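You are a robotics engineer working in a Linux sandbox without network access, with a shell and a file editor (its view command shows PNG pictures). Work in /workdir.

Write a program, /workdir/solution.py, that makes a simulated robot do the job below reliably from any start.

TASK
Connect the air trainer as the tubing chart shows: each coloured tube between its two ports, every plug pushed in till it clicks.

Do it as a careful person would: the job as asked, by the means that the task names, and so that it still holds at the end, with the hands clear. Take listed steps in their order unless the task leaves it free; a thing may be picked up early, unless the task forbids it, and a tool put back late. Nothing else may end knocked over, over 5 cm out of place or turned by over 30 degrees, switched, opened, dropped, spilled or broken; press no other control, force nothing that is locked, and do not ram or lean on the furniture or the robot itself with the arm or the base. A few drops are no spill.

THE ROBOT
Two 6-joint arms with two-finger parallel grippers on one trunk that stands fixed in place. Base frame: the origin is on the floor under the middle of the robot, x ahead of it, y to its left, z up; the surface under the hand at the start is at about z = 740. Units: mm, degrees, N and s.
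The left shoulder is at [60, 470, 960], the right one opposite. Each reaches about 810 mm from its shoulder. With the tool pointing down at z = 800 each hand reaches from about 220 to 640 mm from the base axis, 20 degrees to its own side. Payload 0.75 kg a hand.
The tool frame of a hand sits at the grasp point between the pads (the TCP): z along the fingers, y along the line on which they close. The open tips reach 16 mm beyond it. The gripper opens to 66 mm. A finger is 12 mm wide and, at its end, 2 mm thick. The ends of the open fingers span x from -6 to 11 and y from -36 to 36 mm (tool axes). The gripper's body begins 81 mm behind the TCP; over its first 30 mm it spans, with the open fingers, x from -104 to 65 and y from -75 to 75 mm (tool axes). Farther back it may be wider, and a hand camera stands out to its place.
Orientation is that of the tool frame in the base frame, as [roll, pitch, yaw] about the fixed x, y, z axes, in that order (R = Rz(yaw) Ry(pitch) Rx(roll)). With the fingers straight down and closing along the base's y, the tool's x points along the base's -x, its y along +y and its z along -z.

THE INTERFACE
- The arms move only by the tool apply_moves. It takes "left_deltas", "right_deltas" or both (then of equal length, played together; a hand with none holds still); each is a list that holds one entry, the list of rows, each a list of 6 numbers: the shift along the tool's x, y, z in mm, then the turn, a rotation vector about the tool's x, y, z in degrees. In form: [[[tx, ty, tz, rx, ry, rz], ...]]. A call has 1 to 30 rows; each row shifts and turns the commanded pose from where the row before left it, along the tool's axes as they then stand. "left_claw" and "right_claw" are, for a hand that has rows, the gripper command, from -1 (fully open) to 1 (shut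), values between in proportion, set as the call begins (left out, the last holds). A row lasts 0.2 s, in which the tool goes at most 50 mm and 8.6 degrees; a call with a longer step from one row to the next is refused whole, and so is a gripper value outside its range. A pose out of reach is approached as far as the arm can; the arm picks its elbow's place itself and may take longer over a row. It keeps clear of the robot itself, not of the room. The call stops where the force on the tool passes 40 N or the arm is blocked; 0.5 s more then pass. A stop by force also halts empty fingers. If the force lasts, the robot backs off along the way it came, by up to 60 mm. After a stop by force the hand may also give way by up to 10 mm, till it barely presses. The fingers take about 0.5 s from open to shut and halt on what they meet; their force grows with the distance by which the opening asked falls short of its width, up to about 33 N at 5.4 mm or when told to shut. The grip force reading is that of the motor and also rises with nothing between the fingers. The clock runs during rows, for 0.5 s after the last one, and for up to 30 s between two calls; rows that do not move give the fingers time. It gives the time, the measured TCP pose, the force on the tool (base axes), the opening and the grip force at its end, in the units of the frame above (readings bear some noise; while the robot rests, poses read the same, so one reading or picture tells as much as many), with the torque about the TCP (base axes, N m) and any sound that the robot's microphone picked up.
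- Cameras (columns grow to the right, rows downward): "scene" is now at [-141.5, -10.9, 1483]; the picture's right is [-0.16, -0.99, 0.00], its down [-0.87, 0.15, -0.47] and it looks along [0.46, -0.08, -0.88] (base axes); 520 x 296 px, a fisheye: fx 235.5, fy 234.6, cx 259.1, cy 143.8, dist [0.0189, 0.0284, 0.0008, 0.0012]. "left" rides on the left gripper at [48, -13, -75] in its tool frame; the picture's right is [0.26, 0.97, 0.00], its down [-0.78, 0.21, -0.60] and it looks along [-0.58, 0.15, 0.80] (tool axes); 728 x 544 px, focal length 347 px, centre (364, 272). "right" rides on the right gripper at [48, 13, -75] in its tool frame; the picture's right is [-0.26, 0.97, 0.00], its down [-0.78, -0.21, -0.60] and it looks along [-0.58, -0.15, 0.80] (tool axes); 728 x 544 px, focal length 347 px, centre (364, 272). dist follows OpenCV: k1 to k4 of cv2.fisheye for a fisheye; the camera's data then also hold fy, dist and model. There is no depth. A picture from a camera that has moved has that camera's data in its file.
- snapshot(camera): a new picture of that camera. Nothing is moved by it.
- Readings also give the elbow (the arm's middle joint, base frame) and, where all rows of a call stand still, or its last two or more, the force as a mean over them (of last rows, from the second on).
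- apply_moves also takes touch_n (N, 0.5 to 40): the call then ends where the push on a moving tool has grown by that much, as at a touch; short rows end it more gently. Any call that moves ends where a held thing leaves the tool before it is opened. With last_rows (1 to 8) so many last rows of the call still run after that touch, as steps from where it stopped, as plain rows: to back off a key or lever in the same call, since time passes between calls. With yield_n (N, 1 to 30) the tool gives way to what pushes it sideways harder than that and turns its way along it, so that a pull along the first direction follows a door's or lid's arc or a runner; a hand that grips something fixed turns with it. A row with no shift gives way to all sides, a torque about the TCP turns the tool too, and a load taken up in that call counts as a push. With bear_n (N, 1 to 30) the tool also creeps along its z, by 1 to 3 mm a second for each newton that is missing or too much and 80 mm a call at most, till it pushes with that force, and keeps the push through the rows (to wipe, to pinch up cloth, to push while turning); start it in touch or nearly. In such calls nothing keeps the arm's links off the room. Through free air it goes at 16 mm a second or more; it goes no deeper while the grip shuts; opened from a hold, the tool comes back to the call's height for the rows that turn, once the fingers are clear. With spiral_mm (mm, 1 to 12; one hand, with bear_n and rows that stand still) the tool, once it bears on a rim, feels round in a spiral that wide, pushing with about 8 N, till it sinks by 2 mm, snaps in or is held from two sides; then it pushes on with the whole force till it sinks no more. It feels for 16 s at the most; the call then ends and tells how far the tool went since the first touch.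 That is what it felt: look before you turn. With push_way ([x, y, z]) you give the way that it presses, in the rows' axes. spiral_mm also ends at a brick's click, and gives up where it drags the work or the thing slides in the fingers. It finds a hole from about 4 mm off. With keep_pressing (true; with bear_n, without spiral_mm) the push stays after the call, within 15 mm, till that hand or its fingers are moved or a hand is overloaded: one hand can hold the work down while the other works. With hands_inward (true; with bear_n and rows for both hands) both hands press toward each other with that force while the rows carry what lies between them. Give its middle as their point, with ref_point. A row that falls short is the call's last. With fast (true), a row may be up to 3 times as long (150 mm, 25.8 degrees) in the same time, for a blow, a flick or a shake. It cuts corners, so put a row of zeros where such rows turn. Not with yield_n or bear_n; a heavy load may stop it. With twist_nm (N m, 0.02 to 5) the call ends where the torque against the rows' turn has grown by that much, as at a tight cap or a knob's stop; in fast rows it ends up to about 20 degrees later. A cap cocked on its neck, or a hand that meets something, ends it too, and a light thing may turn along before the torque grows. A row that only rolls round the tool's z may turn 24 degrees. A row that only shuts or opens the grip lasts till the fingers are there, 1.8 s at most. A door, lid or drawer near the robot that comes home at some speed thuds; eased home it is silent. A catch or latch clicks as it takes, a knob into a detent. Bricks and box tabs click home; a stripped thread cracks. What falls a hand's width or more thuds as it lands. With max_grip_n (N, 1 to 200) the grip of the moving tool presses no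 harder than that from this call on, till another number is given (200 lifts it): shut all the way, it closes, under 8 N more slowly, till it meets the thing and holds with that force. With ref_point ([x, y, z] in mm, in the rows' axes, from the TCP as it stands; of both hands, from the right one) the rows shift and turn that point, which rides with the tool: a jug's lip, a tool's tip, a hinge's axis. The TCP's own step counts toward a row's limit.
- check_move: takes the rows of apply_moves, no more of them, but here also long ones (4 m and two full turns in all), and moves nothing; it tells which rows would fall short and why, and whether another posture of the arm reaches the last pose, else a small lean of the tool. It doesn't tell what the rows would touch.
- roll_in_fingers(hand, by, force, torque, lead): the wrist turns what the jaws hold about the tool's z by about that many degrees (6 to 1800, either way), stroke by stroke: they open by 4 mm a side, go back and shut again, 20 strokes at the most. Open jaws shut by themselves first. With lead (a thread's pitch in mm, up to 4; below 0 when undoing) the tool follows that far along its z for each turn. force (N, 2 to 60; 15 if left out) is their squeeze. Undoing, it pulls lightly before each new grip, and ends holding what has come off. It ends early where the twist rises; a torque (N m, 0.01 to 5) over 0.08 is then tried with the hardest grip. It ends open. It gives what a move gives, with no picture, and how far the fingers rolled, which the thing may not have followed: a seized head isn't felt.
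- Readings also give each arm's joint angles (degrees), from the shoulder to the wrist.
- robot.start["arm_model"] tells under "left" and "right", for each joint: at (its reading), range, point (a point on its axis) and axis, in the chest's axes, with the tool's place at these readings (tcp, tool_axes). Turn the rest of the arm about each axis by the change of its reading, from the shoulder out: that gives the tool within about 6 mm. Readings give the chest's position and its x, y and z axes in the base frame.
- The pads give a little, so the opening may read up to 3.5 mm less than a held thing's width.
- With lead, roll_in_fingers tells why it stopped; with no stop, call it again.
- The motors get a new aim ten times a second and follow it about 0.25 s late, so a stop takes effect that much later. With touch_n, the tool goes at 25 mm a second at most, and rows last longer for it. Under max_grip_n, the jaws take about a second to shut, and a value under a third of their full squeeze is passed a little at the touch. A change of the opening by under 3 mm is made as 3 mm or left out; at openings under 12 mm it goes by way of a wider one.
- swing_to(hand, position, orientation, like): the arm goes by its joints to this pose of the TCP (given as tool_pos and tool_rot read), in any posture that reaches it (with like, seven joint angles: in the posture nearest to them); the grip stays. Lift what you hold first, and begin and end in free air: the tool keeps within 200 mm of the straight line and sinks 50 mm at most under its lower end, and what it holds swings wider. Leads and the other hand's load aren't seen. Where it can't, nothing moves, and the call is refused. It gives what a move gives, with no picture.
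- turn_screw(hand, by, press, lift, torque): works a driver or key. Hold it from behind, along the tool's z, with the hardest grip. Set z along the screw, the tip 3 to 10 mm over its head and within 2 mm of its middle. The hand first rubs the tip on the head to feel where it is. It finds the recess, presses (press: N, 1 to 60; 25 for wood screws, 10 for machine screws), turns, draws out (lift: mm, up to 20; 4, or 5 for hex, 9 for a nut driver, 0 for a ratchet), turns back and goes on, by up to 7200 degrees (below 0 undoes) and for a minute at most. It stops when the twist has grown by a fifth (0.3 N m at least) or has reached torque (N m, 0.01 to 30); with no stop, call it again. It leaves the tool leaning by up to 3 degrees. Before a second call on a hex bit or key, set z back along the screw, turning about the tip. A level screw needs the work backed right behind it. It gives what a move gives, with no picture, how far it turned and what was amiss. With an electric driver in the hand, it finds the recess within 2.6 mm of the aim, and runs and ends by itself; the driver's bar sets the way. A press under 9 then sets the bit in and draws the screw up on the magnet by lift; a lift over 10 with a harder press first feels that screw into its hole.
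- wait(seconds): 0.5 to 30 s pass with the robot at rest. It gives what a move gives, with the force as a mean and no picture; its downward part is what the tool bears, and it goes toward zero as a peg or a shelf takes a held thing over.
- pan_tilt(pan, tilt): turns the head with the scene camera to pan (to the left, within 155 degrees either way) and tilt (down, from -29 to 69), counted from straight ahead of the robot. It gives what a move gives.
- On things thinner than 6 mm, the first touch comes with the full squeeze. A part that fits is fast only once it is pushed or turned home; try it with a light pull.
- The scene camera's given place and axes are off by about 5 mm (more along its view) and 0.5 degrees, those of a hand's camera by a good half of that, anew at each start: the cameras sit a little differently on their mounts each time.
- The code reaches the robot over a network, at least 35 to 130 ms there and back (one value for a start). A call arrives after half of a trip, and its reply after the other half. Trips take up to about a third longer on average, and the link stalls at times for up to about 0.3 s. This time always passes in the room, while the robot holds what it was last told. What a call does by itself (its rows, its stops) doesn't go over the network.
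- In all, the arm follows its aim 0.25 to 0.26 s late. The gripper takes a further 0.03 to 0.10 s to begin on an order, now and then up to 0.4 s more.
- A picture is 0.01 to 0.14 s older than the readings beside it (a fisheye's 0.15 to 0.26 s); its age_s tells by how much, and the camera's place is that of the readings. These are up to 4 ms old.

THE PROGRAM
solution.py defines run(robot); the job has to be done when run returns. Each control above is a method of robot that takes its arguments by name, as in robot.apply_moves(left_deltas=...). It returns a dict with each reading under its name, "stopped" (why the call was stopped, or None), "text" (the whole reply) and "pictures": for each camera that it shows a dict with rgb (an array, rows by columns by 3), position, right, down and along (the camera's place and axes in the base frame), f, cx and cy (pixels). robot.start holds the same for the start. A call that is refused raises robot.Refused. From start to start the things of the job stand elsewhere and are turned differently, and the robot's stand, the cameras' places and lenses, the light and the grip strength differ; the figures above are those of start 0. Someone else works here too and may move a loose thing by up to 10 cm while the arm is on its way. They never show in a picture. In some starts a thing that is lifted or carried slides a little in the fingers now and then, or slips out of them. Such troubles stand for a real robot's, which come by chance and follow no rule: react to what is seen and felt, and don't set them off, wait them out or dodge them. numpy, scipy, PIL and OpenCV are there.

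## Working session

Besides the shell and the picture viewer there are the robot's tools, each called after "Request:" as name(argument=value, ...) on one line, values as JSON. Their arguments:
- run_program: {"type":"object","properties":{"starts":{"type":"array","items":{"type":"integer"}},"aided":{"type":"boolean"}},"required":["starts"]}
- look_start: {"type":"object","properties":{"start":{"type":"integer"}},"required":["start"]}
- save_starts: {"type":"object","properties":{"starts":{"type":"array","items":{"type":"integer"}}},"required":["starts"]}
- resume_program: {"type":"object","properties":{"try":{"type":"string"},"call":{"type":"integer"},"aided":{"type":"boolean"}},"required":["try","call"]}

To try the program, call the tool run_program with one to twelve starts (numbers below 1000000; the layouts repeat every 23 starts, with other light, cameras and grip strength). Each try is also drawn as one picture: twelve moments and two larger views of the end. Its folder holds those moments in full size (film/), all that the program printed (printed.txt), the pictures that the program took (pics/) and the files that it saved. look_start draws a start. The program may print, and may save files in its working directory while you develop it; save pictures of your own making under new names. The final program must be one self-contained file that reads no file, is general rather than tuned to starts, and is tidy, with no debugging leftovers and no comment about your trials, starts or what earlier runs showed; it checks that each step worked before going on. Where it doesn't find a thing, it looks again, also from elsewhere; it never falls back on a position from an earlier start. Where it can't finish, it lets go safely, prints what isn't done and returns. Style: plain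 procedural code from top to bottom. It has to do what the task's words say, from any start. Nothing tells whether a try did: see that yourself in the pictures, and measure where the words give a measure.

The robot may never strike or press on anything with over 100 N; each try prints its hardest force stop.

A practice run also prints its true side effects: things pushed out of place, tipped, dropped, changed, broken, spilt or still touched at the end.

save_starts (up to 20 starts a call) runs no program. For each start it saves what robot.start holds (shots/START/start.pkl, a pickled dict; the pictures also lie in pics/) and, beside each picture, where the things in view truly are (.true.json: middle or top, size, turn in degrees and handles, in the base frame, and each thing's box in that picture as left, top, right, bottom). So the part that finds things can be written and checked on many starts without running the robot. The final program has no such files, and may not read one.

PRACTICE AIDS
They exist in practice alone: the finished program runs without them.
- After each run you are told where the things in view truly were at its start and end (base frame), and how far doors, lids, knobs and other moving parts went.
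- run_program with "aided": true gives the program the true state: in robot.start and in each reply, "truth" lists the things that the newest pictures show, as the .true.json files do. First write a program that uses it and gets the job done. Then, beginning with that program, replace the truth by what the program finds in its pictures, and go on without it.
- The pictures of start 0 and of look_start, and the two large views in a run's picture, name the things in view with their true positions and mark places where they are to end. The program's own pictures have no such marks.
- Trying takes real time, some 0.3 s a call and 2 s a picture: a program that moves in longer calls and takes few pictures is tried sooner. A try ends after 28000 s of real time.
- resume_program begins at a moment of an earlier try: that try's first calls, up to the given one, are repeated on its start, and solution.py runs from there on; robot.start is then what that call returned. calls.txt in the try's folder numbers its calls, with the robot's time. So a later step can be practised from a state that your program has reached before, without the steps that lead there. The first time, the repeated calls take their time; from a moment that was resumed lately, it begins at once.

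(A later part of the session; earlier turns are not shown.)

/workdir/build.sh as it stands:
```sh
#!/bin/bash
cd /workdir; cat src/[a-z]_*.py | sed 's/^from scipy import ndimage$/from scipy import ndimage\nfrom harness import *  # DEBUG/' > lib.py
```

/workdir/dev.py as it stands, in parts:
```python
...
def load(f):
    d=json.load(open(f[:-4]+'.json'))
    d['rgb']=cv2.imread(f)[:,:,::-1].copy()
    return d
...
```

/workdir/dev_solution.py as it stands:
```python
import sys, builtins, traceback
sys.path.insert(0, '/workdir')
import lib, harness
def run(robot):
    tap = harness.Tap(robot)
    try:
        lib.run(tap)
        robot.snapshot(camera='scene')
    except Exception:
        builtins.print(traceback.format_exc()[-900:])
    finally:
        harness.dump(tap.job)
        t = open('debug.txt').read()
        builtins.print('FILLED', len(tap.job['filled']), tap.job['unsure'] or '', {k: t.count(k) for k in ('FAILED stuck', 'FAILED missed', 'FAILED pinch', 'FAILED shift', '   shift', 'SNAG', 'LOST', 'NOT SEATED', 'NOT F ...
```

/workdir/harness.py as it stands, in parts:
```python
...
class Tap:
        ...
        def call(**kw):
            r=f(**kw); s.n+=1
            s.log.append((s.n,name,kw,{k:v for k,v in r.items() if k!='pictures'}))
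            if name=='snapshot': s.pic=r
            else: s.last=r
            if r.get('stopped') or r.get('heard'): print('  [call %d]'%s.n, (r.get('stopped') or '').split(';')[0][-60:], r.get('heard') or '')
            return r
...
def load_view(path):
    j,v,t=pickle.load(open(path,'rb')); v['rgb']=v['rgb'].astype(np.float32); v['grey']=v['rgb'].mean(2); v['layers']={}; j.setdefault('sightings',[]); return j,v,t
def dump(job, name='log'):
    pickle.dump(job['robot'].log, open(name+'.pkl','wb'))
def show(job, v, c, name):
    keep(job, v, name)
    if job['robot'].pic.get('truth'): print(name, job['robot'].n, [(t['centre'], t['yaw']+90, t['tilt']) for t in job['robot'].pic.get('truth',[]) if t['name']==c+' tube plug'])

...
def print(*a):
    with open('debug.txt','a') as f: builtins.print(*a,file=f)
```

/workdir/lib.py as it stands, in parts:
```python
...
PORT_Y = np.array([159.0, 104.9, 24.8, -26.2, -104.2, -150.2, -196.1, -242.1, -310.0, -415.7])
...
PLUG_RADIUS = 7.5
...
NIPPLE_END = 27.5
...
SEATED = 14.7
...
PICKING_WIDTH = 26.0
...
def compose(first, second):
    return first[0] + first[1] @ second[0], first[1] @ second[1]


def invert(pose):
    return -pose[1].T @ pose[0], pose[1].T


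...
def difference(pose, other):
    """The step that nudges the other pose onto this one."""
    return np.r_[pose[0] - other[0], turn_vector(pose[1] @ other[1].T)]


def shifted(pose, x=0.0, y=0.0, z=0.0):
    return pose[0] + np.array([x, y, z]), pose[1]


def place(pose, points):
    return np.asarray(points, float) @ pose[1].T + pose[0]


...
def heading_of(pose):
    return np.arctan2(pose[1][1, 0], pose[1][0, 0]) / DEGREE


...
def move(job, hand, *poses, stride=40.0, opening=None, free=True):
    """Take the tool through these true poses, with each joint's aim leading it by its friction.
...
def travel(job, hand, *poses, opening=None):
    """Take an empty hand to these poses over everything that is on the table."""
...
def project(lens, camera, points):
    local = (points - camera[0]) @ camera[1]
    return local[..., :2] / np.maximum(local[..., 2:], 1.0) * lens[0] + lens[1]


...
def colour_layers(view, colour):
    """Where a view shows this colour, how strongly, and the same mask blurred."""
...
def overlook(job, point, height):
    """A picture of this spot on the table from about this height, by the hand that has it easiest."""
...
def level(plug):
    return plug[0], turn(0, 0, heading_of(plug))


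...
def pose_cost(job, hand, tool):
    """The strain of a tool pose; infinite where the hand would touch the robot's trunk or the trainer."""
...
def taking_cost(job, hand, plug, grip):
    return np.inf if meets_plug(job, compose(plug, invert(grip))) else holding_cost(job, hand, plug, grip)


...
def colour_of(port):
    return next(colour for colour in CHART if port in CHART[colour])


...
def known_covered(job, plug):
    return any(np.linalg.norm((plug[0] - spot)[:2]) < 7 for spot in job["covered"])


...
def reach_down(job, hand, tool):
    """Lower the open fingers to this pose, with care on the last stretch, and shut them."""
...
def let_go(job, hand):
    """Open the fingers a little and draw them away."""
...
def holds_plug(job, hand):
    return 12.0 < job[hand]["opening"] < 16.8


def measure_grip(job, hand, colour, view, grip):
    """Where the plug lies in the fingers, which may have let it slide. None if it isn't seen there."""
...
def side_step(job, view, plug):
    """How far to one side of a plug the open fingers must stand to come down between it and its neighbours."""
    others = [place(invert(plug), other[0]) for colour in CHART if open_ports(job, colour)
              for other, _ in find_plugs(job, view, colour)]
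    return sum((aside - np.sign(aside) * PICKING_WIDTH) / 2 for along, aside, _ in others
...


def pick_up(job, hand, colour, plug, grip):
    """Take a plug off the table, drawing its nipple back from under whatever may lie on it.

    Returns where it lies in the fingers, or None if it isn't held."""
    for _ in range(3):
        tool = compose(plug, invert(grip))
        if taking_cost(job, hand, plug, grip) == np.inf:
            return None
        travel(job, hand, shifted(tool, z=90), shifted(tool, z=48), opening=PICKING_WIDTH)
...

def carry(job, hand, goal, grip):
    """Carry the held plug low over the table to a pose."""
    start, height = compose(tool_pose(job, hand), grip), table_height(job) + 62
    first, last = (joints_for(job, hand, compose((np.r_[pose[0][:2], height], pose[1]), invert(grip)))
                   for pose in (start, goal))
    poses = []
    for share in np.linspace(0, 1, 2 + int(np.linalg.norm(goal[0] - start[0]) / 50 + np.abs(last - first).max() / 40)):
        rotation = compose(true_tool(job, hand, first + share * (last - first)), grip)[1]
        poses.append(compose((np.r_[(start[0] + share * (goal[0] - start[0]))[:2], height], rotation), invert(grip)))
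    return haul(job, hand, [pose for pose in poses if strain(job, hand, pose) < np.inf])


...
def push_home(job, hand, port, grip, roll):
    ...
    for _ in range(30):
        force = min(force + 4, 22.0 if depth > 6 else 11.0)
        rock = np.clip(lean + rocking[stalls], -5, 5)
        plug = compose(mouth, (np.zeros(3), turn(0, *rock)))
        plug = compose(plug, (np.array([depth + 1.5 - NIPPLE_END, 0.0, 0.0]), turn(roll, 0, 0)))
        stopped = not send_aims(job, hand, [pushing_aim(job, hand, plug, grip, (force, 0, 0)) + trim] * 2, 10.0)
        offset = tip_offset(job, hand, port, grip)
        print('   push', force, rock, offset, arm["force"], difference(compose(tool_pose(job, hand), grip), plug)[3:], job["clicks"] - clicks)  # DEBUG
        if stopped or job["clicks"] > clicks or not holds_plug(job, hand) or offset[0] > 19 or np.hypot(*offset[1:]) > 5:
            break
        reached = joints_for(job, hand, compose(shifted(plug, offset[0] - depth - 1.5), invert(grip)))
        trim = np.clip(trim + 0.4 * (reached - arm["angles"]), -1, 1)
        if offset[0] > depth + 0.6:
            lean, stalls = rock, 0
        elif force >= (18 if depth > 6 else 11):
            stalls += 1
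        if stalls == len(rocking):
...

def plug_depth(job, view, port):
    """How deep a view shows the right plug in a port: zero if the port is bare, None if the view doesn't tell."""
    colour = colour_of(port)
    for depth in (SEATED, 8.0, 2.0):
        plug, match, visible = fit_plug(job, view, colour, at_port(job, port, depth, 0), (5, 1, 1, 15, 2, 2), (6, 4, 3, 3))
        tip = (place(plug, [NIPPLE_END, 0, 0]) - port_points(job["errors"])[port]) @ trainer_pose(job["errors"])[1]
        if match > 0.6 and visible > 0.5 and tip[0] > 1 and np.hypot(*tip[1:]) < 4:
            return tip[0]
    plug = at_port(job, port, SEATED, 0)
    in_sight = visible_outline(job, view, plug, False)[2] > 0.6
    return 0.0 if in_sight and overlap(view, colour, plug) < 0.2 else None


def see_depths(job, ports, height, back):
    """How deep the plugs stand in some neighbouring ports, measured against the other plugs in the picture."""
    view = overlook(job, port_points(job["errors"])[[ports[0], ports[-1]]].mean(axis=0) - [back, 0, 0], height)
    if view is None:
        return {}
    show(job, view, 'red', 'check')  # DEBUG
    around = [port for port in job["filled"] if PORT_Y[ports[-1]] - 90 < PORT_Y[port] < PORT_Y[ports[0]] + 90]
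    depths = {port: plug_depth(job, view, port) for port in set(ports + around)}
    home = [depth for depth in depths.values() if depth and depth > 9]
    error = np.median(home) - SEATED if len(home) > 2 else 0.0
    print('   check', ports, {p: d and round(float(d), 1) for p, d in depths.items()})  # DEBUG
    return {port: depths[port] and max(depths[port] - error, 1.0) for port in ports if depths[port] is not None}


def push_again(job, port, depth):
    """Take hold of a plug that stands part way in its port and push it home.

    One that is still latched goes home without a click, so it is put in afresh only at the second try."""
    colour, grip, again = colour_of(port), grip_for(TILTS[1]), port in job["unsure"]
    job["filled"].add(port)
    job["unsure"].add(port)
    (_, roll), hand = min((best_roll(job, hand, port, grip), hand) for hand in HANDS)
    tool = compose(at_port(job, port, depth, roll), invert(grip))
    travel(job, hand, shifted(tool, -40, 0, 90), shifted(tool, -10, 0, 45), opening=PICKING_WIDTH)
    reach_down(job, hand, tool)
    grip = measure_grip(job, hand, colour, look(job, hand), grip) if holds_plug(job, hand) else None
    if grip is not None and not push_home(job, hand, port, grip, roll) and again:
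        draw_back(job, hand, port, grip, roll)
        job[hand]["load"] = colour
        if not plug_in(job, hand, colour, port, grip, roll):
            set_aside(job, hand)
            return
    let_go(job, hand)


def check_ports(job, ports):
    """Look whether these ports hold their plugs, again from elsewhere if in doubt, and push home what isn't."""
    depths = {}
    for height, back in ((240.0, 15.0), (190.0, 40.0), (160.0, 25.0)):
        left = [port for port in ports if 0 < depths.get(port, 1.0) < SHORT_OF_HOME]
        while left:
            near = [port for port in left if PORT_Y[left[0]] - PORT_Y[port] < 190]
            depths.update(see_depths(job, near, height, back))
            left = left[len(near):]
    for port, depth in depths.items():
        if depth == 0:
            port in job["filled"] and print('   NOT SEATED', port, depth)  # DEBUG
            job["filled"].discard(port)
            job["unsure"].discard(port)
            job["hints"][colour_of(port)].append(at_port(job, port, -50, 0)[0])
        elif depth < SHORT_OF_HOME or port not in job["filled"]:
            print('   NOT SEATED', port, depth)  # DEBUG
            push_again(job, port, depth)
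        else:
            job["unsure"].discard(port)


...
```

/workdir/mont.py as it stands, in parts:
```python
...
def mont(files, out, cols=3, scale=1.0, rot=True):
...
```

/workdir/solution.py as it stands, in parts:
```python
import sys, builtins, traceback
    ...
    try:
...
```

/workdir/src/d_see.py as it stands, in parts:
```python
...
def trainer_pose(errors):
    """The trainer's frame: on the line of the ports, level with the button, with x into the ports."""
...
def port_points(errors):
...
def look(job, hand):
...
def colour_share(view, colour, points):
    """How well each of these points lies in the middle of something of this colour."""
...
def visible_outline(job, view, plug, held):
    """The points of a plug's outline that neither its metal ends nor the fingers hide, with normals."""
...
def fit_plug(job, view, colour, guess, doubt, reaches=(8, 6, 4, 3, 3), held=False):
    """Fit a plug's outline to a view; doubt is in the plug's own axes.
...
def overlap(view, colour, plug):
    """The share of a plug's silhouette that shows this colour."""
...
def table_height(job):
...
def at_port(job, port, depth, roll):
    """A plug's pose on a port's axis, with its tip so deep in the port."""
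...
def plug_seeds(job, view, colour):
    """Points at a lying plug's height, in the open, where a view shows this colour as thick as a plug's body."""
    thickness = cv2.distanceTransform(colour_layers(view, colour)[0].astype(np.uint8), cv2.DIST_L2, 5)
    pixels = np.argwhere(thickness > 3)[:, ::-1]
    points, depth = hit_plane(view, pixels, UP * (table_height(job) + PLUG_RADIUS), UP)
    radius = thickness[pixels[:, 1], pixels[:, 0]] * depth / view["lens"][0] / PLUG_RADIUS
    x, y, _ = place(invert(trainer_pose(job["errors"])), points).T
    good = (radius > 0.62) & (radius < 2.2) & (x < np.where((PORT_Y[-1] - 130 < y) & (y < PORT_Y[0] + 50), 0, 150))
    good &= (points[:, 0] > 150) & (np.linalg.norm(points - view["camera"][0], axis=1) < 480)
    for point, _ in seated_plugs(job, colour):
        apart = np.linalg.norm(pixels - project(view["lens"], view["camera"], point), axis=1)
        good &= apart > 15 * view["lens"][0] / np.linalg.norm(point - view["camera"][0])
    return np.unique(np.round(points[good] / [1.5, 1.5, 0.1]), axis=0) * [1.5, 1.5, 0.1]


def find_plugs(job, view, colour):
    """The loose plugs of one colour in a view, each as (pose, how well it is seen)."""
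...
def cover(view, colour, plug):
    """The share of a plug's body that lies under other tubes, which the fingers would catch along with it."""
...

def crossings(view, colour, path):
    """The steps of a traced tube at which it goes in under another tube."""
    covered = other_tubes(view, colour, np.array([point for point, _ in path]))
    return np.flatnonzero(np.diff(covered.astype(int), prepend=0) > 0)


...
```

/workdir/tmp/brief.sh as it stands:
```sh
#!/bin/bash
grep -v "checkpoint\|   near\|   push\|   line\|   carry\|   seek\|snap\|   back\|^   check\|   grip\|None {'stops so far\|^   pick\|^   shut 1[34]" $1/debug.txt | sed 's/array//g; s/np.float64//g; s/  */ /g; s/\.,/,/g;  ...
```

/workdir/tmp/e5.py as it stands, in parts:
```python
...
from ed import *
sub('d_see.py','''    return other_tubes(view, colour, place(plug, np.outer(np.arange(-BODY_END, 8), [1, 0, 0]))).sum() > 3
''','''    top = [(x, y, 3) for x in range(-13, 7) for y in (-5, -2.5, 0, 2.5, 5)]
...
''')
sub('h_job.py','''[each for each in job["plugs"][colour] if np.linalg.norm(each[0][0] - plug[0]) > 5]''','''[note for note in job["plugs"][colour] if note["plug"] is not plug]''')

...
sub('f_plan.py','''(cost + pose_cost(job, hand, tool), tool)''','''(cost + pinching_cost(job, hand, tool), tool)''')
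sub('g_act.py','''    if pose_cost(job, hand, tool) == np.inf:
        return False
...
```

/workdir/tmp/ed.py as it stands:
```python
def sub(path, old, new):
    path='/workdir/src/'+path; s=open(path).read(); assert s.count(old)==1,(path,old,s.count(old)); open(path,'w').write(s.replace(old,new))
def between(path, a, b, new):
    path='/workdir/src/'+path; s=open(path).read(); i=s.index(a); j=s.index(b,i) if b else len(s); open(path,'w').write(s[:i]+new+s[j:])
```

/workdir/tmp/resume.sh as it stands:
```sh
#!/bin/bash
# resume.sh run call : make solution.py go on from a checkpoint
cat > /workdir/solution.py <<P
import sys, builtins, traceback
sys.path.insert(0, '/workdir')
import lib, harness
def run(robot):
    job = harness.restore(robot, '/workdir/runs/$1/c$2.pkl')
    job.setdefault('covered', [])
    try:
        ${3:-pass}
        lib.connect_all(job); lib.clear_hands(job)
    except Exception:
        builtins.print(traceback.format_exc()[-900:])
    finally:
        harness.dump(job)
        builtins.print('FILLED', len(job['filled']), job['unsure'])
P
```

```bash
cd /workdir && cat > tmp/gs2.py <<'E'
import glob,pickle,re,sys,numpy as np
rows=[]
num=lambda s:[float(x) for x in re.findall(r'-?\d+\.?\d*',s)]
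for d in sorted(sum((glob.glob('runs/%s_*'%a) for a in sys.argv[1:]),[])):
    txt=open(d+'/debug.txt').read()
    tz=num(txt.split('\n')[0] if txt.startswith('trainer') else [l for l in txt.split('\n') if l.startswith('trainer')][0])
    for seg in re.split(r'\n(?=\w+ call \d+)',txt)[1:]:
        if '   push' not in seg or '   grip [' not in seg: continue
        m=re.search(r"(\d), '(left|right)', (\d+)\)\]",seg)
        first=re.search(r'((?:   push.*\n|  \[call.*\n)+)',seg[seg.index('   push'):]).group(1)
        grip=num(re.search(r'   grip (.*)',seg).group(1)); pick=num(re.findall(r'   pick \w+ (.*)',seg)[-1]); shut=num(re.findall(r'   shut (.*)',seg)[0])
        ch=sum(np.array(num(x)) for x in re.findall(r'grip change (\[.*?\])',seg)[:2])
        P=[num(l) for l in first.split('\n') if l.startswith('   push')]
        rows.append(dict(run=d[5:].replace('_start','s'),port=int(m.group(1)),hand=m.group(2),tilt=int(m.group(3)),ok='snap' in first,gx=grip[0],gz=grip[2],gp=grip[4],pz=pick[2]-(tz[2]-40),mz=shut[3],op=shut[0],steps=len(P),fmax=max(-p[6] for p in P),end=P[-1][3],tx=tz[0],ty=tz[1]))
pickle.dump(rows,open('tmp/gs2.pkl','wb'))
A=lambda k,f=lambda r:True:np.array([r[k] for r in rows if f(r)])
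print(len(rows))
for k in ('gx','gz','gp','pz','mz','op','fmax'): print(k,'ok %.1f+-%.1f'%(A(k,lambda r:r['ok']).mean(),A(k,lambda r:r['ok']).std()),'fail',A(k,lambda r:not r['ok']))
for h in ('left','right'):
    for p in range(10):
        f=lambda r:r['hand']==h and r['port']==p
        if len(A('ok',f)): print(h,p,len(A('ok',f)),'fail',(~A('ok',f)).sum(),'steps %.1f fmax %.1f end %.1f gz %.1f'%tuple(A(k,f).mean() for k in ('steps','fmax','end','gz')))
for lo,hi in ((-9,-4),(-4,-3),(-3,-2),(-2,-1),(-1,5)):
    f=lambda r:lo<=r['gz']<hi
    print('gz',lo,hi,len(A('ok',f)),'fail',(~A('ok',f)).sum(),'slid %.2f'%(A('end',f)>17).mean())
for t in (13,21,28):
    f=lambda r:r['tilt']==t
    print('tilt',t,len(A('ok',f)),'fail',(~A('ok',f)).sum(),'slid %.2f'%(A('end',f)>17).mean())
E
python3 tmp/gs2.py 031 033 037 041
```

```text
494
gx ok 0.6+-1.4 fail [ 1.4  1.7  1.5  0.8  2.1  4.6  6.6  1.9 -0.2  0.3  3.6  1.1  1.6  2.7
  1.6  2.1  1.4 -1.1  2.1  4.8]
gz ok -0.2+-1.2 fail [-1.5 -2.7  0.4  1.2 -4.1 -4.3 -4.2  0.5  0.5 -0.5 -2.6 -3.1 -4.8 -4.
 -1.8 -5.1 -2.  -5.5 -0.7 -3.6]
gp ok 1.3+-2.9 fail [-1.3  2.   5.8 13.6 -2.3  0.4 -5.   1.4  0.6 -0.1 -0.6  1.7 -3.1  0.7
  1.9 -3.1 -0.3  1.8  0.2  5.8]
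pz ok 8.6+-1.1 fail [ 8.6 10.6  8.7 10.1 10.5 11.5 10.5  9.4  7.8  8.1  9.9 10.7 10.  10.3
  9.1  8.4  9.6 10.1  9.1 10.1]
mz ok 0.2+-0.8 fail [ 0.6  0.3  0.6 -0.9  0.9 -0.5  0.6 -0.5 -0.9  0.5 -0.1 -0.1  0.8  1.1
  0.9  2.7  0.2  3.4  0.   4. ]
op ok 13.9+-0.2 fail [14.1 14.4 13.8 14.7 14.9 14.9 14.7 13.9 13.8 14.  13.9 14.5 14.8 14.8
 14.2 14.  14.  14.  14.1 14.1]
fmax ok 25.0+-5.2 fail [33.6 33.3 33.4 29.1 27.8 30.1 34.3 31.9 33.7 32.5 34.9 32.2 36.6 27.2
 35.4 30.3 32.9 24.7 31.7 28.1]
left 0 50 fail 2 steps 7.0 fmax 28.2 end 15.7 gz -0.2
left 1 48 fail 0 steps 6.4 fmax 25.6 end 15.2 gz 0.3
left 2 48 fail 0 steps 5.7 fmax 25.3 end 15.0 gz 0.5
left 3 49 fail 1 steps 5.3 fmax 25.1 end 14.9 gz -0.6
left 4 38 fail 0 steps 5.0 fmax 23.0 end 14.4 gz -0.5
left 5 28 fail 1 steps 3.9 fmax 22.9 end 14.5 gz 0.3
left 6 8 fail 0 steps 4.0 fmax 22.3 end 14.7 gz 0.5
left 8 1 fail 0 steps 7.0 fmax 21.2 end 13.7 gz 2.4
right 4 10 fail 0 steps 4.3 fmax 23.8 end 15.2 gz -0.9
right 5 20 fail 0 steps 4.7 fmax 23.4 end 14.8 gz -0.0
right 6 40 fail 1 steps 5.0 fmax 25.8 end 15.6 gz -0.7
right 7 49 fail 2 steps 5.4 fmax 25.2 end 15.4 gz -0.7
right 8 54 fail 9 steps 7.6 fmax 26.0 end 16.9 gz -0.8
right 9 51 fail 4 steps 6.7 fmax 26.2 end 16.3 gz -0.8
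gz -9 -4 7 fail 6 slid 1.00
gz -4 -3 6 fail 3 slid 0.50
gz -3 -2 22 fail 2 slid 0.32
gz -2 -1 96 fail 3 slid 0.09
gz -1 5 361 fail 6 slid 0.07
tilt 13 63 fail 5 slid 0.17
tilt 21 403 fail 13 slid 0.09
tilt 28 28 fail 2 slid 0.25
```

```bash
cd /workdir && python3 - <<'E'
import pickle,numpy as np
np.set_printoptions(precision=2,suppress=True)
R=pickle.load(open('tmp/gs2.pkl','rb'))
A=lambda k,R=R:np.array([r[k] for r in R],float)
pz=np.clip(A('pz'),7.5,16)
X=np.c_[pz-7.5,A('mz'),np.ones(len(R))]; c=np.linalg.lstsq(X,A('gz'),rcond=None)[0]; print(c,(A('gz')-X@c).std(),A('gz').std())
for lo,hi in ((0,7),(7,8),(8,9),(9,10),(10,11),(11,12),(12,30)):
    S=[r for r in R if lo<=r['pz']<hi]
    if S: print(lo,hi,len(S),'gz %.1f+-%.1f mz %.1f+-%.1f'%(A('gz',S).mean(),A('gz',S).std(),A('mz',S).mean(),A('mz',S).std()))
for r in R:
    if r['gz']<-2.5: print(r['run'],r['port'],r['hand'],r['tilt'],r['ok'],'gz',r['gz'],'pz %.1f'%r['pz'],'mz',r['mz'],'op',r['op'],'tx',r['tx'])
print(np.percentile(A('gz'),[50,90,97,100]))
S=[r for r in R if r['gz']>1.5]; print(len(S),sum(not r['ok'] for r in S),A('mz',S).mean())
E
```

```text
[-0.47 -0.98  0.39] 0.9879029857747936 1.3338237940424282
0 7 12 gz -0.2+-1.7 mz 1.0+-1.4
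7 8 126 gz 0.3+-0.9 mz 0.2+-0.7
8 9 192 gz -0.2+-1.2 mz 0.1+-0.7
9 10 118 gz -0.9+-1.1 mz 0.2+-0.8
10 11 35 gz -1.5+-1.7 mz 0.4+-1.1
11 12 8 gz -2.2+-1.5 mz 0.1+-0.4
12 30 3 gz 1.7+-2.7 mz -0.2+-0.8
031s12 3 left 28 False gz -2.7 pz 10.6 mz 0.3 op 14.4 tx 521.5
031s12 3 left 13 True gz -2.8 pz 11.3 mz 0.7 op 14.7 tx 521.5
031s22 3 left 21 True gz -4.7 pz 9.3 mz 5.3 op 13.9 tx 524.5
031s6 8 right 21 False gz -4.1 pz 10.5 mz 0.9 op 14.9 tx 518.5
031s6 8 right 13 False gz -4.3 pz 11.5 mz -0.5 op 14.9 tx 518.5
033s27 0 left 21 True gz -2.9 pz 11.2 mz -0.3 op 14.0 tx 516.3
033s30 4 left 21 True gz -2.7 pz 9.6 mz 0.7 op 13.9 tx 517.0
033s30 3 left 21 True gz -3.7 pz 11.3 mz -0.1 op 14.1 tx 517.0
033s30 8 right 21 False gz -4.2 pz 10.5 mz 0.6 op 14.7 tx 517.0
033s33 4 left 28 True gz -2.8 pz 5.5 mz 3.5 op 14.1 tx 521.5
033s34 7 right 21 True gz -2.6 pz 8.9 mz 1.5 op 13.8 tx 515.9
037s35 9 right 13 True gz -2.7 pz 10.3 mz 0.5 op 14.0 tx 520.9
037s40 8 right 28 True gz -3.4 pz 9.0 mz 1.4 op 14.0 tx 472.3
041s49 7 right 21 False gz -2.6 pz 9.9 mz -0.1 op 13.9 tx 571.8
041s49 8 right 21 False gz -3.1 pz 10.7 mz -0.1 op 14.5 tx 571.8
041s49 8 right 13 False gz -4.8 pz 10.0 mz 0.8 op 14.8 tx 571.8
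041s49 8 right 28 False gz -4.0 pz 10.3 mz 1.1 op 14.8 tx 571.8
041s56 6 right 21 False gz -5.1 pz 8.4 mz 2.7 op 14.0 tx 523.1
041s56 6 right 28 True gz -2.6 pz 9.7 mz 0.8 op 14.6 tx 523.1
041s57 9 right 13 False gz -5.5 pz 10.1 mz 3.4 op 14.0 tx 515.3
041s57 4 left 21 True gz -3.5 pz 6.0 mz 3.3 op 14.0 tx 515.3
041s73 9 right 13 False gz -3.6 pz 10.1 mz 4.0 op 14.1 tx 515.2
[-0.3  1.2  1.8  6.4]
27 0 -0.5740740740740741
```

```bash
cd /workdir && python3 - <<'E'
import sys; sys.path.insert(0,'tmp')
from ed import *
between('g_act.py','def pick_up(job','def carry(job','''def sight_plug(job, hand, colour, plug, grip):
    """Bring the open fingers over a plug and look at it from there. Returns its pose and the view, or None."""
    for _ in range(3):
        tool = compose(plug, invert(grip))
        if taking_cost(job, hand, plug, grip) == np.inf:
            return None
        travel(job, hand, shifted(tool, z=90), shifted(tool, z=48), opening=PICKING_WIDTH)
        view = look(job, hand)
        show(job, view, colour, 'pick')  # DEBUG
        seen = [each for each, _ in find_plugs(job, view, colour)]
        fitted, match, _ = fit_plug(job, view, colour, plug, (6, 6, 3, 5, 6, 10), (12, 8, 6, 4, 3, 3))
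        seen += [fitted] if match > 0.6 else []
        if not seen:
            return None
        found = level(min(seen, key=lambda each: np.linalg.norm(each[0] - plug[0])))
        change, plug = difference(found, plug), found
        print('   pick', hand, plug[0], round(heading_of(plug)), 'change', change, 'match %.2f' % match)  # DEBUG
        if np.linalg.norm(change[:2]) < 8 and abs(change[5]) < 10:
            break
        if np.linalg.norm(change[:2]) > 25 or abs(change[5]) > 30:
            return None
    if (cover(view, colour, plug) > 0.05 or under_own_tube(view, colour, plug)) and not known_covered(job, plug):
        print('   COVERED')  # DEBUG
        job["covered"].append(plug[0])
        return None
    return plug, view


def pick_up(job, hand, colour, plug, grip, deeper=0.0):
    """Take a plug off the table, drawing its nipple back from under whatever may lie on it.

    One that sits too near the fingertips to bear the push is laid down and taken once more, so much deeper.
    Returns where it lies in the fingers, or None if it isn't held."""
    sighted = sight_plug(job, hand, colour, plug, grip)
    if sighted is None:
        return None
    plug, view = sighted
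    height = table_height(job) + np.clip(plug[0][2] - table_height(job) - 1.5, PLUG_RADIUS, 16) - deeper
    aside = side_step(job, view, plug) * plug[1][:2, 1]
    aside.any() and print('   SIDESTEP', aside)  # DEBUG
    tool = shifted(compose(plug, invert(grip)), *aside, height - plug[0][2])
    reach_down(job, hand, tool)
    if not holds_plug(job, hand):
        let_go(job, hand)
        return None
    job[hand]["load"] = colour
    back = shifted(tool, *(-24 * plug[1][:, 0]))
    tool = back if pose_cost(job, hand, back) < np.inf else tool
    move(job, hand, shifted(tool, z=5), shifted(tool, z=25), stride=12.0)
    view = look(job, hand)
    held = measure_grip(job, hand, colour, view, grip) if holds_plug(job, hand) else None
    show(job, view, colour, 'held')  # DEBUG
    held is not None and print('   grip', difference(compose(invert(grip), held), (np.zeros(3), np.eye(3))))  # DEBUG
    shallow = np.inf if held is None else -compose(invert(grip), held)[0][2]
    if held is not None and (shallow < 2.0 or deeper):
        return held
    move(job, hand, shifted(tool, z=2), stride=12.0, free=False)
    let_go(job, hand)
    held is not None and print('   RETAKE')  # DEBUG
    return None if held is None else pick_up(job, hand, colour, level(compose(tool, held)), grip, min(shallow, 3.0))


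''')
sub('g_act.py','offset[0] > 19 or','offset[0] > 22 or')
sub('d_see.py','''def crossings(view''','''def under_own_tube(view, colour, plug):
    """Whether the other end of a plug's own tube lies over its nipple."""
    return colour_share(view, colour, place(plug, [[(x, 0, 2) for x in range(18, 28)]])).mean() > 0.45


def crossings(view''')
sub('d_see.py','''    good &= (points[:, 0] > 150) & (np.linalg.norm(points - view["camera"][0], axis=1) < 480)
''','''    good &= (points[:, 0] > 150) & (np.abs(points[:, 1]) < 720)
    good &= np.linalg.norm(points - view["camera"][0], axis=1) < 480
''')
between('h_job.py','def plug_depth(job','def push_again','''def plug_depth(job, view, port):
    """How deep a view shows the right plug in a port: zero if the port is bare, None if the view doesn't tell."""
    colour, fits = colour_of(port), []
    for depth in (SEATED, 11.5, 8.5, 5.5, 2.5):
        guess = at_port(job, port, depth, 0)
        plug, match, visible = fit_plug(job, view, colour, guess, (5, 1, 1, 15, 2, 2), (6, 4, 3, 3))
        tip = (place(plug, [NIPPLE_END, 0, 0]) - port_points(job["errors"])[port]) @ trainer_pose(job["errors"])[1]
        if match > 0.6 and visible > 0.5 and tip[0] > 1 and np.hypot(*tip[1:]) < 4:
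            fits.append((match * overlap(view, colour, plug), tip[0]))
    if fits:
        return max(fits)[1]
    plug = at_port(job, port, SEATED, 0)
    in_sight = visible_outline(job, view, plug, False)[2] > 0.6
    return 0.0 if in_sight and overlap(view, colour, plug) < 0.2 else None


def see_depths(job, ports, height, aside):
    """How deep the plugs stand in some neighbouring ports, measured against the other plugs in the picture."""
    view = overlook(job, port_points(job["errors"])[[ports[0], ports[-1]]].mean(axis=0) + [-15, aside, 0], height)
    if view is None:
        return {}
    show(job, view, 'red', 'check')  # DEBUG
    around = [port for port in job["filled"] if PORT_Y[ports[-1]] - 90 < PORT_Y[port] < PORT_Y[ports[0]] + 90]
    depths = {port: plug_depth(job, view, port) for port in set(ports + around)}
    home = [depth for depth in depths.values() if depth and depth > 9]
    error = np.median(home) - SEATED if len(home) > 2 else 0.0
    print('   check', ports, {p: d and round(float(d), 1) for p, d in depths.items()})  # DEBUG
    return {port: depths[port] and max(depths[port] - error, 1.0) for port in ports if depths[port] is not None}


''')
sub('h_job.py','''    for height, back in ((240.0, 15.0), (190.0, 40.0), (160.0, 25.0)):''','''    for height, aside in ((240.0, 0.0), (190.0, 25.0), (190.0, -25.0)):''')
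sub('h_job.py','see_depths(job, near, height, back)','see_depths(job, near, height, aside)')
E
./build.sh; cat > tmp/dep3.py <<'E'
import sys; sys.path.insert(0,'/workdir')
import builtins,glob,re
from lib import *; from harness import *
P=builtins.print
D=[]
for d in sorted(sum((glob.glob('runs/%s_*'%a) for a in sys.argv[1:]),[])):
    L=re.findall(r'   check (\[.*?\]) (\{.*\})',open(d+'/debug.txt').read())
    for f,(ports,old) in zip(sorted(glob.glob(d+'/v/*_check.pkl')),L):
        j,v,t=load_view(f); old=eval(old)
        for p in eval(ports):
            n=plug_depth(j,v,p); o=old[p]
            if n: D.append(n)
            if (n is None)!=(o is None) or n is not None and abs(n-o)>0.5: P(d[5:],f[-14:-10],p,o,n and round(n,1))
D=np.array(D); P(len(D),np.sort(D)[:16],np.percentile(D,[5,50,95,100]))
E
python3 tmp/dep3.py 033 037 041; sed -i 's/^NIP=.*/NIP=None/; s/feats=\[own.*/feats=[colour_share(v,colour,place(plug,[[(x,0,2) for x in range(18,28)]])).mean()]/; s/>0.1: P/>0.2: P/' tmp/cov6.py; python3 tmp/cov6.py 031 033 037 041
```

```text
033_start34 0491 4 14.1 13.0
037_start39 0473 7 14.8 14.2
037_start44 0542 4 None 8.5
041_start53 0502 4 14.8 14.2
041_start56 0745 8 11.4 8.7
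041_start56 0747 8 14.8 9.1
041_start57 0202 9 11.3 8.4
041_start57 0204 9 15.1 8.5
041_start57 0584 4 13.6 13.0
383 [ 7.8  8.4  8.5  8.5  8.7  9.   9.1 12.1 13.  13.  13.3 13.6 13.6 13.7 13.7 13.7] [13.9 15.2 16.2 17.3]
512 {'in': 476, 'missed': 21, 'stuck': 15}
nipple side
031s15 483 blue in 0.72
041s55 406 blue in 1.00
041s56 409 blue in 0.61
```

```bash
cd /workdir && grep -n "   check" runs/037_start44/debug.txt runs/033_start34/debug.txt; cat > tmp/dep4.py <<'E'
import sys; sys.path.insert(0,'/workdir')
import builtins
from lib import *; from harness import *; from mont import mont
P=builtins.print
ims=[]
for f,port in (('037_start44/v/0542',4),('033_start34/v/0491',4),('041_start57/v/0584',4)):
    j,v,t=load_view('runs/%s_check.pkl'%f); o=[]; im=v['rgb'].astype(np.uint8)[:,:,::-1].copy()
    for depth in (SEATED,11.5,8.5,5.5,2.5):
        plug,match,visible=fit_plug(j,v,colour_of(port),at_port(j,port,depth,0),(5,1,1,15,2,2),(6,4,3,3))
        tip=(place(plug,[NIPPLE_END,0,0])-port_points(j["errors"])[port])@trainer_pose(j["errors"])[1]
        o.append('%.1f m%.2f v%.2f o%.2f'%(tip[0],match,visible,overlap(v,colour_of(port),plug)))
    P(f,' | '.join(o))
    u,w=project(v['lens'],v['camera'],at_port(j,port,SEATED,0)[0]).astype(int)
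    m=(colour_layers(v,colour_of(port))[0]*255).astype(np.uint8)
    for x in (im,np.dstack([m]*3)): ims.append(cv2.resize(cv2.getRectSubPix(x,(120,120),(float(u),float(w))),None,fx=3,fy=3))
mont(ims,'tmp/m.png',6,0.7)
E
python3 tmp/dep4.py
```

```text
runs/037_start44/debug.txt:211:   check [0, 1, 2, 3] {0: 14.9, 1: 15.3, 2: 15.3, 3: 15.3, 4: None}
runs/037_start44/debug.txt:212:   check [4, 5, 6, 7] {3: 14.3, 4: None, 5: 14.3, 6: 14.6, 7: 14.2}
runs/037_start44/debug.txt:213:   check [8, 9] {8: 0.0, 9: 15.1, 7: 14.5}
runs/037_start44/debug.txt:214:   check [4] {3: None, 4: None, 5: None}
runs/037_start44/debug.txt:215:   check [4] {3: None, 4: None, 5: 15.3}
runs/037_start44/debug.txt:249:   check [0, 1, 2, 3] {0: 14.5, 1: 14.7, 2: 14.6, 3: 14.4, 4: None}
runs/037_start44/debug.txt:250:   check [4, 5, 6, 7] {3: 14.4, 4: 14.6, 5: 15.0, 6: 15.8, 7: 15.1, 8: 16.3}
runs/037_start44/debug.txt:251:   check [8, 9] {8: 15.7, 9: 15.2, 7: 14.6}
runs/033_start34/debug.txt:197:   check [0, 1, 2, 3] {0: 14.6, 1: 14.9, 2: 14.9, 3: 14.7, 4: None}
runs/033_start34/debug.txt:198:   check [4, 5, 6, 7] {3: 14.3, 4: 14.1, 5: 14.2, 6: 15.6, 7: 14.3, 8: 15.4}
runs/033_start34/debug.txt:199:   check [8, 9] {8: 15.9, 9: 15.6, 7: 15.3}
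037_start44/v/0542 14.0 m1.00 v0.40 o0.54 | 13.9 m1.00 v0.41 o0.55 | 8.5 m0.62 v0.55 o0.57 | 5.5 m0.57 v0.61 o0.59 | 3.7 m0.52 v0.66 o0.60
033_start34/v/0491 14.1 m0.74 v0.89 o0.89 | 13.9 m0.74 v0.89 o0.89 | 13.6 m0.76 v0.89 o0.88 | 13.0 m0.76 v0.89 o0.88 | 6.3 m0.48 v0.89 o0.75
041_start57/v/0584 13.6 m0.74 v0.89 o0.88 | 13.4 m0.74 v0.89 o0.88 | 13.0 m0.76 v0.89 o0.87 | 12.5 m0.76 v0.89 o0.86 | 6.3 m0.52 v0.89 o0.75
```

View /workdir/tmp/m.png

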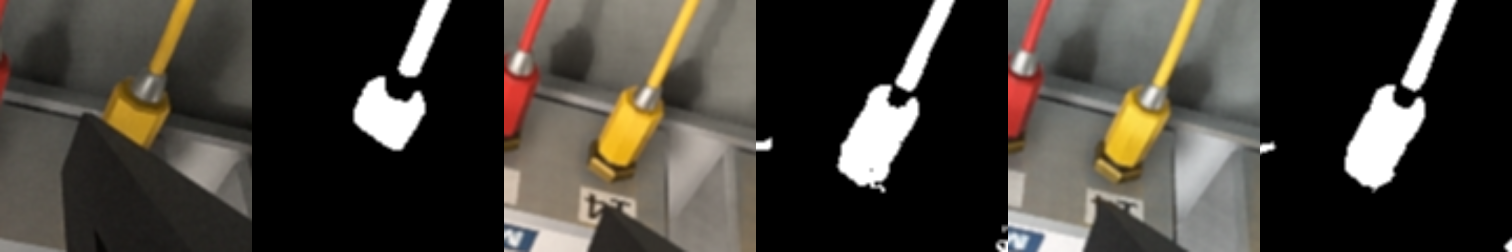

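```bash
cd /workdir && python3 - <<'E'
import sys; sys.path.insert(0,'tmp')
from ed import *
between('h_job.py','    colour, fits = colour_of(port), []','    plug = at_port(job, port, SEATED, 0)\n    in_sight','''    colour = colour_of(port)
    fits = [fit_plug(job, view, colour, at_port(job, port, depth, 0), (15, 1, 1, 15, 2, 2), (6, 4, 3, 3, 3))
            for depth in (SEATED, 11.5, 8.5, 5.5, 2.5)]
    plug, match, visible = max(fits, key=lambda fit: fit[1])
    tip = (place(plug, [NIPPLE_END, 0, 0]) - port_points(job["errors"])[port]) @ trainer_pose(job["errors"])[1]
    if match > 0.6 and visible > 0.5 and tip[0] > 1 and np.hypot(*tip[1:]) < 4:
        return tip[0]
''')
E
./build.sh; python3 tmp/dep3.py 031 033 037 041
```

```text
041_start56 0745 8 11.4 8.8
041_start56 0747 8 14.8 9.1
041_start57 0202 9 11.3 8.5
041_start57 0204 9 15.1 8.5
532 [ 7.8  8.5  8.5  8.8  9.   9.1 12.1 13.4 13.5 13.7 13.7 13.7 13.8 13.8 13.8 13.8] [14.1 15.1 16.3 18.7]
```

```bash
cd /workdir && sed -i "s/'SIDESTEP')/'SIDESTEP', 'RETAKE')/" dev_solution.py && ls runs/041_start49 runs/041_start56 | grep "^c[0-9]" | tr '\n' ' '; tmp/resume.sh 041_start49 457
```

```text
c105.pkl c155.pkl c189.pkl c224.pkl c254.pkl c291.pkl c323.pkl c353.pkl c37.pkl c388.pkl c422.pkl c456.pkl c484.pkl c511.pkl c571.pkl c603.pkl c650.pkl c70.pkl c702.pkl c726.pkl c776.pkl c784.pkl c817.pkl c118.pkl c158.pkl c192.pkl c234.pkl c268.pkl c299.pkl c337.pkl c369.pkl c37.pkl c403.pkl c447.pkl c532.pkl c621.pkl c647.pkl c695.pkl c734.pkl c80.pkl 
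```

```bash
cd /workdir && tmp/resume.sh 041_start49 456
```

```text
(no output)
```

Request:
resume_program(try="041_start49", call=456)

```text
start 49: the program ran to its end; ended at 707 s after 132 calls; force stops 0; side effects: none; picture: runs/042_start49/film.png
truly, at the start (base frame, mm): red link tube middle [374.0, -135.0, 743.0]; red tube plug middle [449.0, -6.0, 747.0], turned -60.0 degrees; green link tube middle [372.0, 172.0, 743.0]; green tube plug middle [466.0, 184.0, 747.0], turned -104.0 degrees; green tube plug middle [450.0, 117.0, 747.0], turned -104.0 degrees; yellow link tube middle [307.0, -350.0, 743.0]; yellow tube plug middle [383.0, -293.0, 747.0], turned -74.0 degrees; yellow tube plug middle [401.0, -358.0, 747.0], turned -74.0 degrees; blue link tube middle [274.0, 235.0, 743.0]; blue tube plug middle [358.0, 289.0, 747.0], turned -77.0 degrees; blue tube plug middle [373.0, 223.0, 747.0], turned -77.0 degrees; orange link tube middle [414.0, -296.0, 743.0]; orange tube plug middle [509.0, -237.0, 747.0], turned -76.0 degrees; orange tube plug middle [526.0, -303.0, 747.0], turned -76.0 degrees; start valve button middle [617.0, 63.0, 830.0], slid to -0.0 (shut 0.0, open 5.0)
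truly, at the end (base frame, mm): red link tube middle [454.0, 66.0, 757.0]; red tube plug middle [559.0, 222.0, 780.0], turned -90.0 degrees; green link tube middle [472.0, 128.0, 767.0]; green tube plug middle [559.0, 168.0, 780.0], turned -90.0 degrees; green tube plug middle [559.0, 88.0, 780.0], turned -90.0 degrees; yellow link tube middle [472.0, -2.0, 769.0]; yellow tube plug middle [559.0, 37.0, 780.0], turned -90.0 degrees; yellow tube plug middle [559.0, -41.0, 780.0], turned -90.0 degrees; blue link tube middle [483.0, -181.0, 768.0]; orange link tube middle [462.0, -266.0, 761.0]; orange tube plug middle [559.0, -179.0, 780.0], turned -89.0 degrees
truly, parts that move: start valve button slides from 0 (shut) to 5 (open) mm: -0 at the start, -0 to -0 on the way, -0 at the end
FILLED 10 set()
```

```bash
cd /workdir && tmp/resume.sh 041_start56 403
```

```text
(no output)
```

Request:
resume_program(try="041_start56", call=403)

```text
start 56: the program ran to its end; ended at 673 s after 135 calls; force stops 0; side effects: none; picture: runs/043_start56/film.png
truly, at the start (base frame, mm): red link tube middle [319.0, -60.0, 743.0]; red tube plug middle [423.0, 48.0, 747.0], turned -74.0 degrees; red tube plug middle [464.0, -96.0, 747.0], turned -74.0 degrees; green link tube middle [274.0, 126.0, 743.0]; green tube plug middle [369.0, 123.0, 747.0], turned -113.0 degrees; green tube plug middle [342.0, 60.0, 747.0], turned -113.0 degrees; yellow link tube middle [351.0, -302.0, 743.0]; yellow tube plug middle [435.0, -258.0, 747.0], turned -83.0 degrees; blue link tube middle [344.0, 357.0, 743.0]; blue tube plug middle [443.0, 363.0, 747.0], turned -106.0 degrees; blue tube plug middle [424.0, 298.0, 747.0], turned -106.0 degrees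; orange link tube middle [280.0, -113.0, 744.0]; orange tube plug middle [390.0, -91.0, 747.0], turned -95.0 degrees; orange tube plug middle [382.0, -158.0, 747.0], turned -97.0 degrees; start valve button middle [567.0, 113.0, 830.0], slid to -0.0 (shut 0.0, open 5.0); tubing chart middle [730.0, -7.0, 873.0], turned -92.0 degrees
truly, at the end (base frame, mm): red link tube middle [403.0, 118.0, 755.0]; red tube plug middle [509.0, 272.0, 780.0], turned -90.0 degrees; green link tube middle [422.0, 178.0, 768.0]; green tube plug middle [509.0, 218.0, 780.0], turned -90.0 degrees; green tube plug middle [509.0, 138.0, 780.0], turned -90.0 degrees; yellow link tube middle [424.0, 44.0, 764.0]; yellow tube plug middle [509.0, 87.0, 780.0], turned -90.0 degrees; yellow tube plug middle [509.0, 9.0, 780.0], turned -90.0 degrees; blue link tube middle [419.0, -139.0, 765.0]; blue tube plug middle [509.0, -197.0, 780.0], turned -89.0 degrees; orange link tube middle [412.0, -216.0, 761.0]; orange tube plug middle [509.0, -303.0, 780.0], turned -90.0 degrees
truly, parts that move: start valve button slides from 0 (shut) to 5 (open) mm: -0 at the start, -0 to -0 on the way, -0 at the end
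FILLED 10 set()
```

```bash
cd /workdir && cp dev_solution.py solution.py; for r in runs/042_start49 runs/043_start56; do grep -v "checkpoint\|   near\|   line\|   seek\|snap" $r/debug.txt | sed 's/array//g; s/np.float64//g; s/  */ /g; s/[()]//g' | cut -c1-110; done
```

```text
blue call 460 [[ 357., -197., 749.], 26, 6, [ 392., -242., 750.], -67, 8] [False, 1.8, 6, 'right', 13]
 pick right [ 357.4 -196.7 751.4] 25 change [ 0.5 0.6 2.5 0. 0. -1.3] match 0.72
 shut 13.9 miss [ 0.9 0.9 0.5 0.3 -0.2 -0.1]
 grip [ 0.1 -1. -2.6 -1.5 0.3 -0. ]
 RETAKE
 pick right [ 333.2 -210.6 750.6] 20 change [-3. -2.8 3.3 0. 0. -5.1] match 0.88
 COVERED
 FAILED stuck
blue call 479 [[ 335., -210., 754.], 21, 6, [ 385., -238., 753.], -47, 8] [False, 20.0, 8, 'right', 21]
 pick right [ 384.9 -237.4 750.9] -47 change [-0.1 0.3 -1.9 0. 0. 0.2] match 0.99
 shut 13.9 miss [ 1. 0.4 0.5 0.1 -0.1 -0. ]
 grip [-1.9 -0.6 1.6 1.1 13.4 -1. ]
 push 10.0 [0. 0.] [ 5.3 -0.3 0.5] [-11.9 -2.1 -5. ] [ 0.1 -0.1 0.4] 0
 push 11.0 [0. 0.] [ 5.6 -0.5 0.8] [-12.4 -2.3 -3.6] [ 0.2 -0.1 0. ] 0
 push 11.0 [1.5 0. ] [ 5.9 -0.6 0.8] [-15.6 -2.2 -2.8] [-0.1 -0. 0.1] 0
 push 11.0 [-1.5 0. ] [ 9.3 -0.2 1.7] [-9.9 0.3 -4. ] [ 0.1 0.2 -0.6] 0
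 push 15.0 [-1.5 0. ] [ 9.9 -0.3 1.5] [-19.8 -1.3 -0.1] [ 0.1 0.1 -0.2] 0
 push 19.0 [-1.5 0. ] [10.5 -0.5 1.7] [-22.2 -1.9 -2.1] [ 0.1 0. -0.1] 0
 push 22.0 [-1.5 0. ] [11.4 -0.4 1.5] [-25.4 -1.1 -1.4] [ 0. -0.2 -0.1] 0
 push 22.0 [-1.5 0. ] [11.9 -0.3 1.6] [-29. -2.8 -0.1] [-0. -0.3 0.1] 0
 push 22.0 [0. 0.] [12.3 -0.3 0.7] [-30.2 -4.2 -2.4] [-0.1 0.1 0.5] 0
 push 22.0 [-3. 0.] [17.4 -0.7 1.9] [-22.9 2. -0.5] [ 0.1 0. -0.3] 1
blue call 522 [[ 411., -225., 747.], 95, 6] [False, 0.0, 6, 'right', 21]
 pick right [ 410.4 -225.3 749.5] 95 change [-0.7 -0.6 2.2 0. 0. 0.6] match 1.00
 shut 13.9 miss [ 2.8 2.5 7.5 0.7 -0.3 0.1]
 grip [ 2.7 -0.9 -8.9 -2. -0.5 1.4]
 RETAKE
 pick right [ 410.3 -257. 752.2] 168 change [ -2.8 -10.6 12.7 0. 0. 71.8] match 0.10
 FAILED stuck
blue call 540 [[ 411., -256., 750.], 169, 6] [False, 3.7, 6, 'right', 28]
 pick right [ 411.7 -257. 752.9] 168 change [ 0.9 -0.6 2.6 0. 0. -0.5] match 1.00
 shut 13.9 miss [-0.4 0.9 -0.9 0.2 0. 0.1]
 grip [-1.8 -0.5 2.1 -1.1 -4.6 -0.6]
 push 10.0 [0. 0.] [ 4. -0.4 -0.3] [-14.9 -4.3 -2.1] [ 0.1 -0. 0. ] 0
 push 11.0 [0. 0.] [ 4.9 -0.5 -0. ] [-14. -2.5 -2.1] [ 0.2 -0.1 -0. ] 0
 push 11.0 [0. 0.] [ 5.2 -0.5 -0. ] [-17. -5.3 -0.8] [ 0.2 -0.1 -0. ] 0
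 push 11.0 [1.5 0. ] [ 6.8 -0.5 0.3] [-15.9 -5. -3. ] [-0.2 -0.3 0.1] 0
 push 15.0 [1.5 0. ] [ 8.7 -0.4 0.5] [-22.5 -4.4 -2. ] [-0.2 -0.2 -0.1] 0
 push 19.0 [1.5 0. ] [13.1 -0.7 1.3] [-17.8 -0.1 -6. ] [ 0.4 -0.3 -0. ] 1
 check [0, 1, 2, 3] {0: 15.1, 1: 15.9, 2: 15.6, 3: 15.5, 4: 15.3}
 check [4, 5, 6, 7] {3: 14.8, 4: 14.9, 5: 15.1, 6: 15.8, 7: 15.5, 8: 16.2}
 check [8, 9] {8: 15.4, 9: 15.6, 7: 15.0}
blue call 409 [[399., -83., 753.], 39, 8, [432., -79., 748.], -17, 6] [False, 0.1, 8, 'right', 21]
 pick right [397.5 -83.7 752.2] 40 change [-1.3 -0.5 -0.7 0. 0. 0.9] match 0.63
 shut 14.0 miss [ 0.9 -0.2 0.3 -0. -0.2 -0.1]
 grip [ 1.2 -0.2 -3.8 -0.9 -0.1 0.4]
 RETAKE
 pick right [379.8 -98.7 747.8] 41 change [-0.4 -0.1 0.9 0. 0. 0.6] match 0.87
 COVERED
 FAILED stuck
blue call 426 [[380., -98., 748.], 41, 8, [417., -90., 751.], -10, 6] [False, 20.0, 6, 'right', 21]
 pick right [416.5 -90. 749.3] -10 change [-0.3 -0.3 -1.3 0. 0. 0. ] match 0.99
 shut 14.0 miss [-0.1 0.5 0.7 0.2 -0.2 -0.1]
 grip [-1.2 0. 2.3 1.9 13.9 -0.8]
 push 10.0 [0. 0.] [ 4.2 0.6 -0.3] [-11.6 -3.9 -3.6] [ 0. -0.1 0.4] 0
 push 11.0 [0. 0.] [7.1 0.5 0.6] [-9.4 0. -6.1] [ 0.4 -0.2 0.3] 0
 push 15.0 [0. 0.] [8.9 0.8 0.6] [-18.4 -5.5 -2.9] [ 0.2 -0.2 -0. ] 0
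 push 19.0 [0. 0.] [10.1 1. 0.5] [-22. -4.7 -4.3] [ 0.3 -0.2 0.1] 0
 push 22.0 [0. 0.] [14.4 1.4 1.1] [-26.1 -5.4 -4.2] [ 0.3 -0.4 0.2] 1
blue call 458 [[ 463., -127., 749.], 12, 8] [False, 0.8, 8, 'right', 28]
 pick right [ 461.8 -127.6 748.4] 12 change [-1. -0.6 -0.3 0. 0. 0.3] match 1.00
 shut 13.8 miss [-0.9 -0.7 0.2 -0.1 0.1 0.1]
 FAILED stuck
blue call 473 [[ 449., -136., 747.], -5, 8] [True, 1.0, 8, 'right', 13]
 draw right 16 [ 412.5 -133.3 742.2] 174 cost 1.5 to [ 347.7 -128.8 15. ]
 aside [-0., -0., 0.], 5.0
 shut 2.2 miss [ 0. 0.5 0.5 0.3 -0.2 0. ]
blue call 495 [[ 396., -149., 748.], -41, 8] [False, 1.0, 8, 'right', 13]
 pick right [ 395.8 -149.5 747.5] -41 change [-0.5 -0.5 -0. 0. 0. -0.1] match 1.00
 shut 14.0 miss [-0. 0.1 -0.2 -0. -0.2 -0.2]
 grip [-0.3 -0.2 1.1 -0.8 3.1 -0.8]
 push 10.0 [0. 0.] [ 5. 0.6 -0.4] [-14.5 -4.1 -2.7] [ 0.3 -0.4 0.1] 0
 push 11.0 [0. 0.] [ 5.5 0.8 -0.5] [-18.4 -4.5 -0.9] [ 0.1 -0.2 0. ] 0
 push 11.0 [1.5 0. ] [7.8 0.6 0.2] [-16.4 -4. -2.5] [ 0.1 -0.6 0.1] 0
 push 15.0 [1.5 0. ] [9.2 0.8 0.3] [-19.2 -2.5 -2.6] [ 0.3 -0.2 0.2] 0
 push 19.0 [1.5 0. ] [10.6 0.8 0. ] [-22.7 -2.6 -2.1] [ 0.2 -0.1 0.2] 0
 push 22.0 [1.5 0. ] [14.6 1. 1.1] [-28.8 -4.9 -2.7] [ 0.4 -0.7 0.3] 1
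 check [0, 1, 2, 3] {0: 15.3, 1: 15.8, 2: 15.7, 3: 15.1, 4: None}
 check [4, 5, 6, 7] {3: 15.1, 4: 14.6, 5: 14.8, 6: 15.8, 7: 15.1, 8: 15.6}
 check [8, 9] {8: 16.0, 9: 15.5, 7: 15.8}
```

```bash
cd /workdir && ls runs/043_start56/v | tr '\n' ' '; python3 tmp/v3.py 043s56 4 0.55 409 411 417 422 458 460 466 473; cp tmp/m.png tmp/m1.png; python3 tmp/v3.py 042s49 4 0.55 460 462 468 475 522 524 531 540; python3 -c "
import cv2,numpy as np
cv2.imwrite('tmp/m.png',np.vstack([cv2.imread('tmp/m1.png'),cv2.imread('tmp/m.png')]))"
```

```text
0407_find.pkl 0409_find.pkl 0411_pick.pkl 0418_held.pkl 0423_pick.pkl 0426_find.pkl 0428_pick.pkl 0434_held.pkl 0439_line.pkl 0441_line.pkl 0458_find.pkl 0460_pick.pkl 0468_held.pkl 0473_find.pkl 0475_trace.pkl 0477_pinch.pkl 0479_pinch.pkl 0495_find.pkl 0497_pick.pkl 0504_held.pkl 0511_line.pkl 0513_line.pkl 0532_check.pkl 0535_check.pkl 0537_check.pkl 
```

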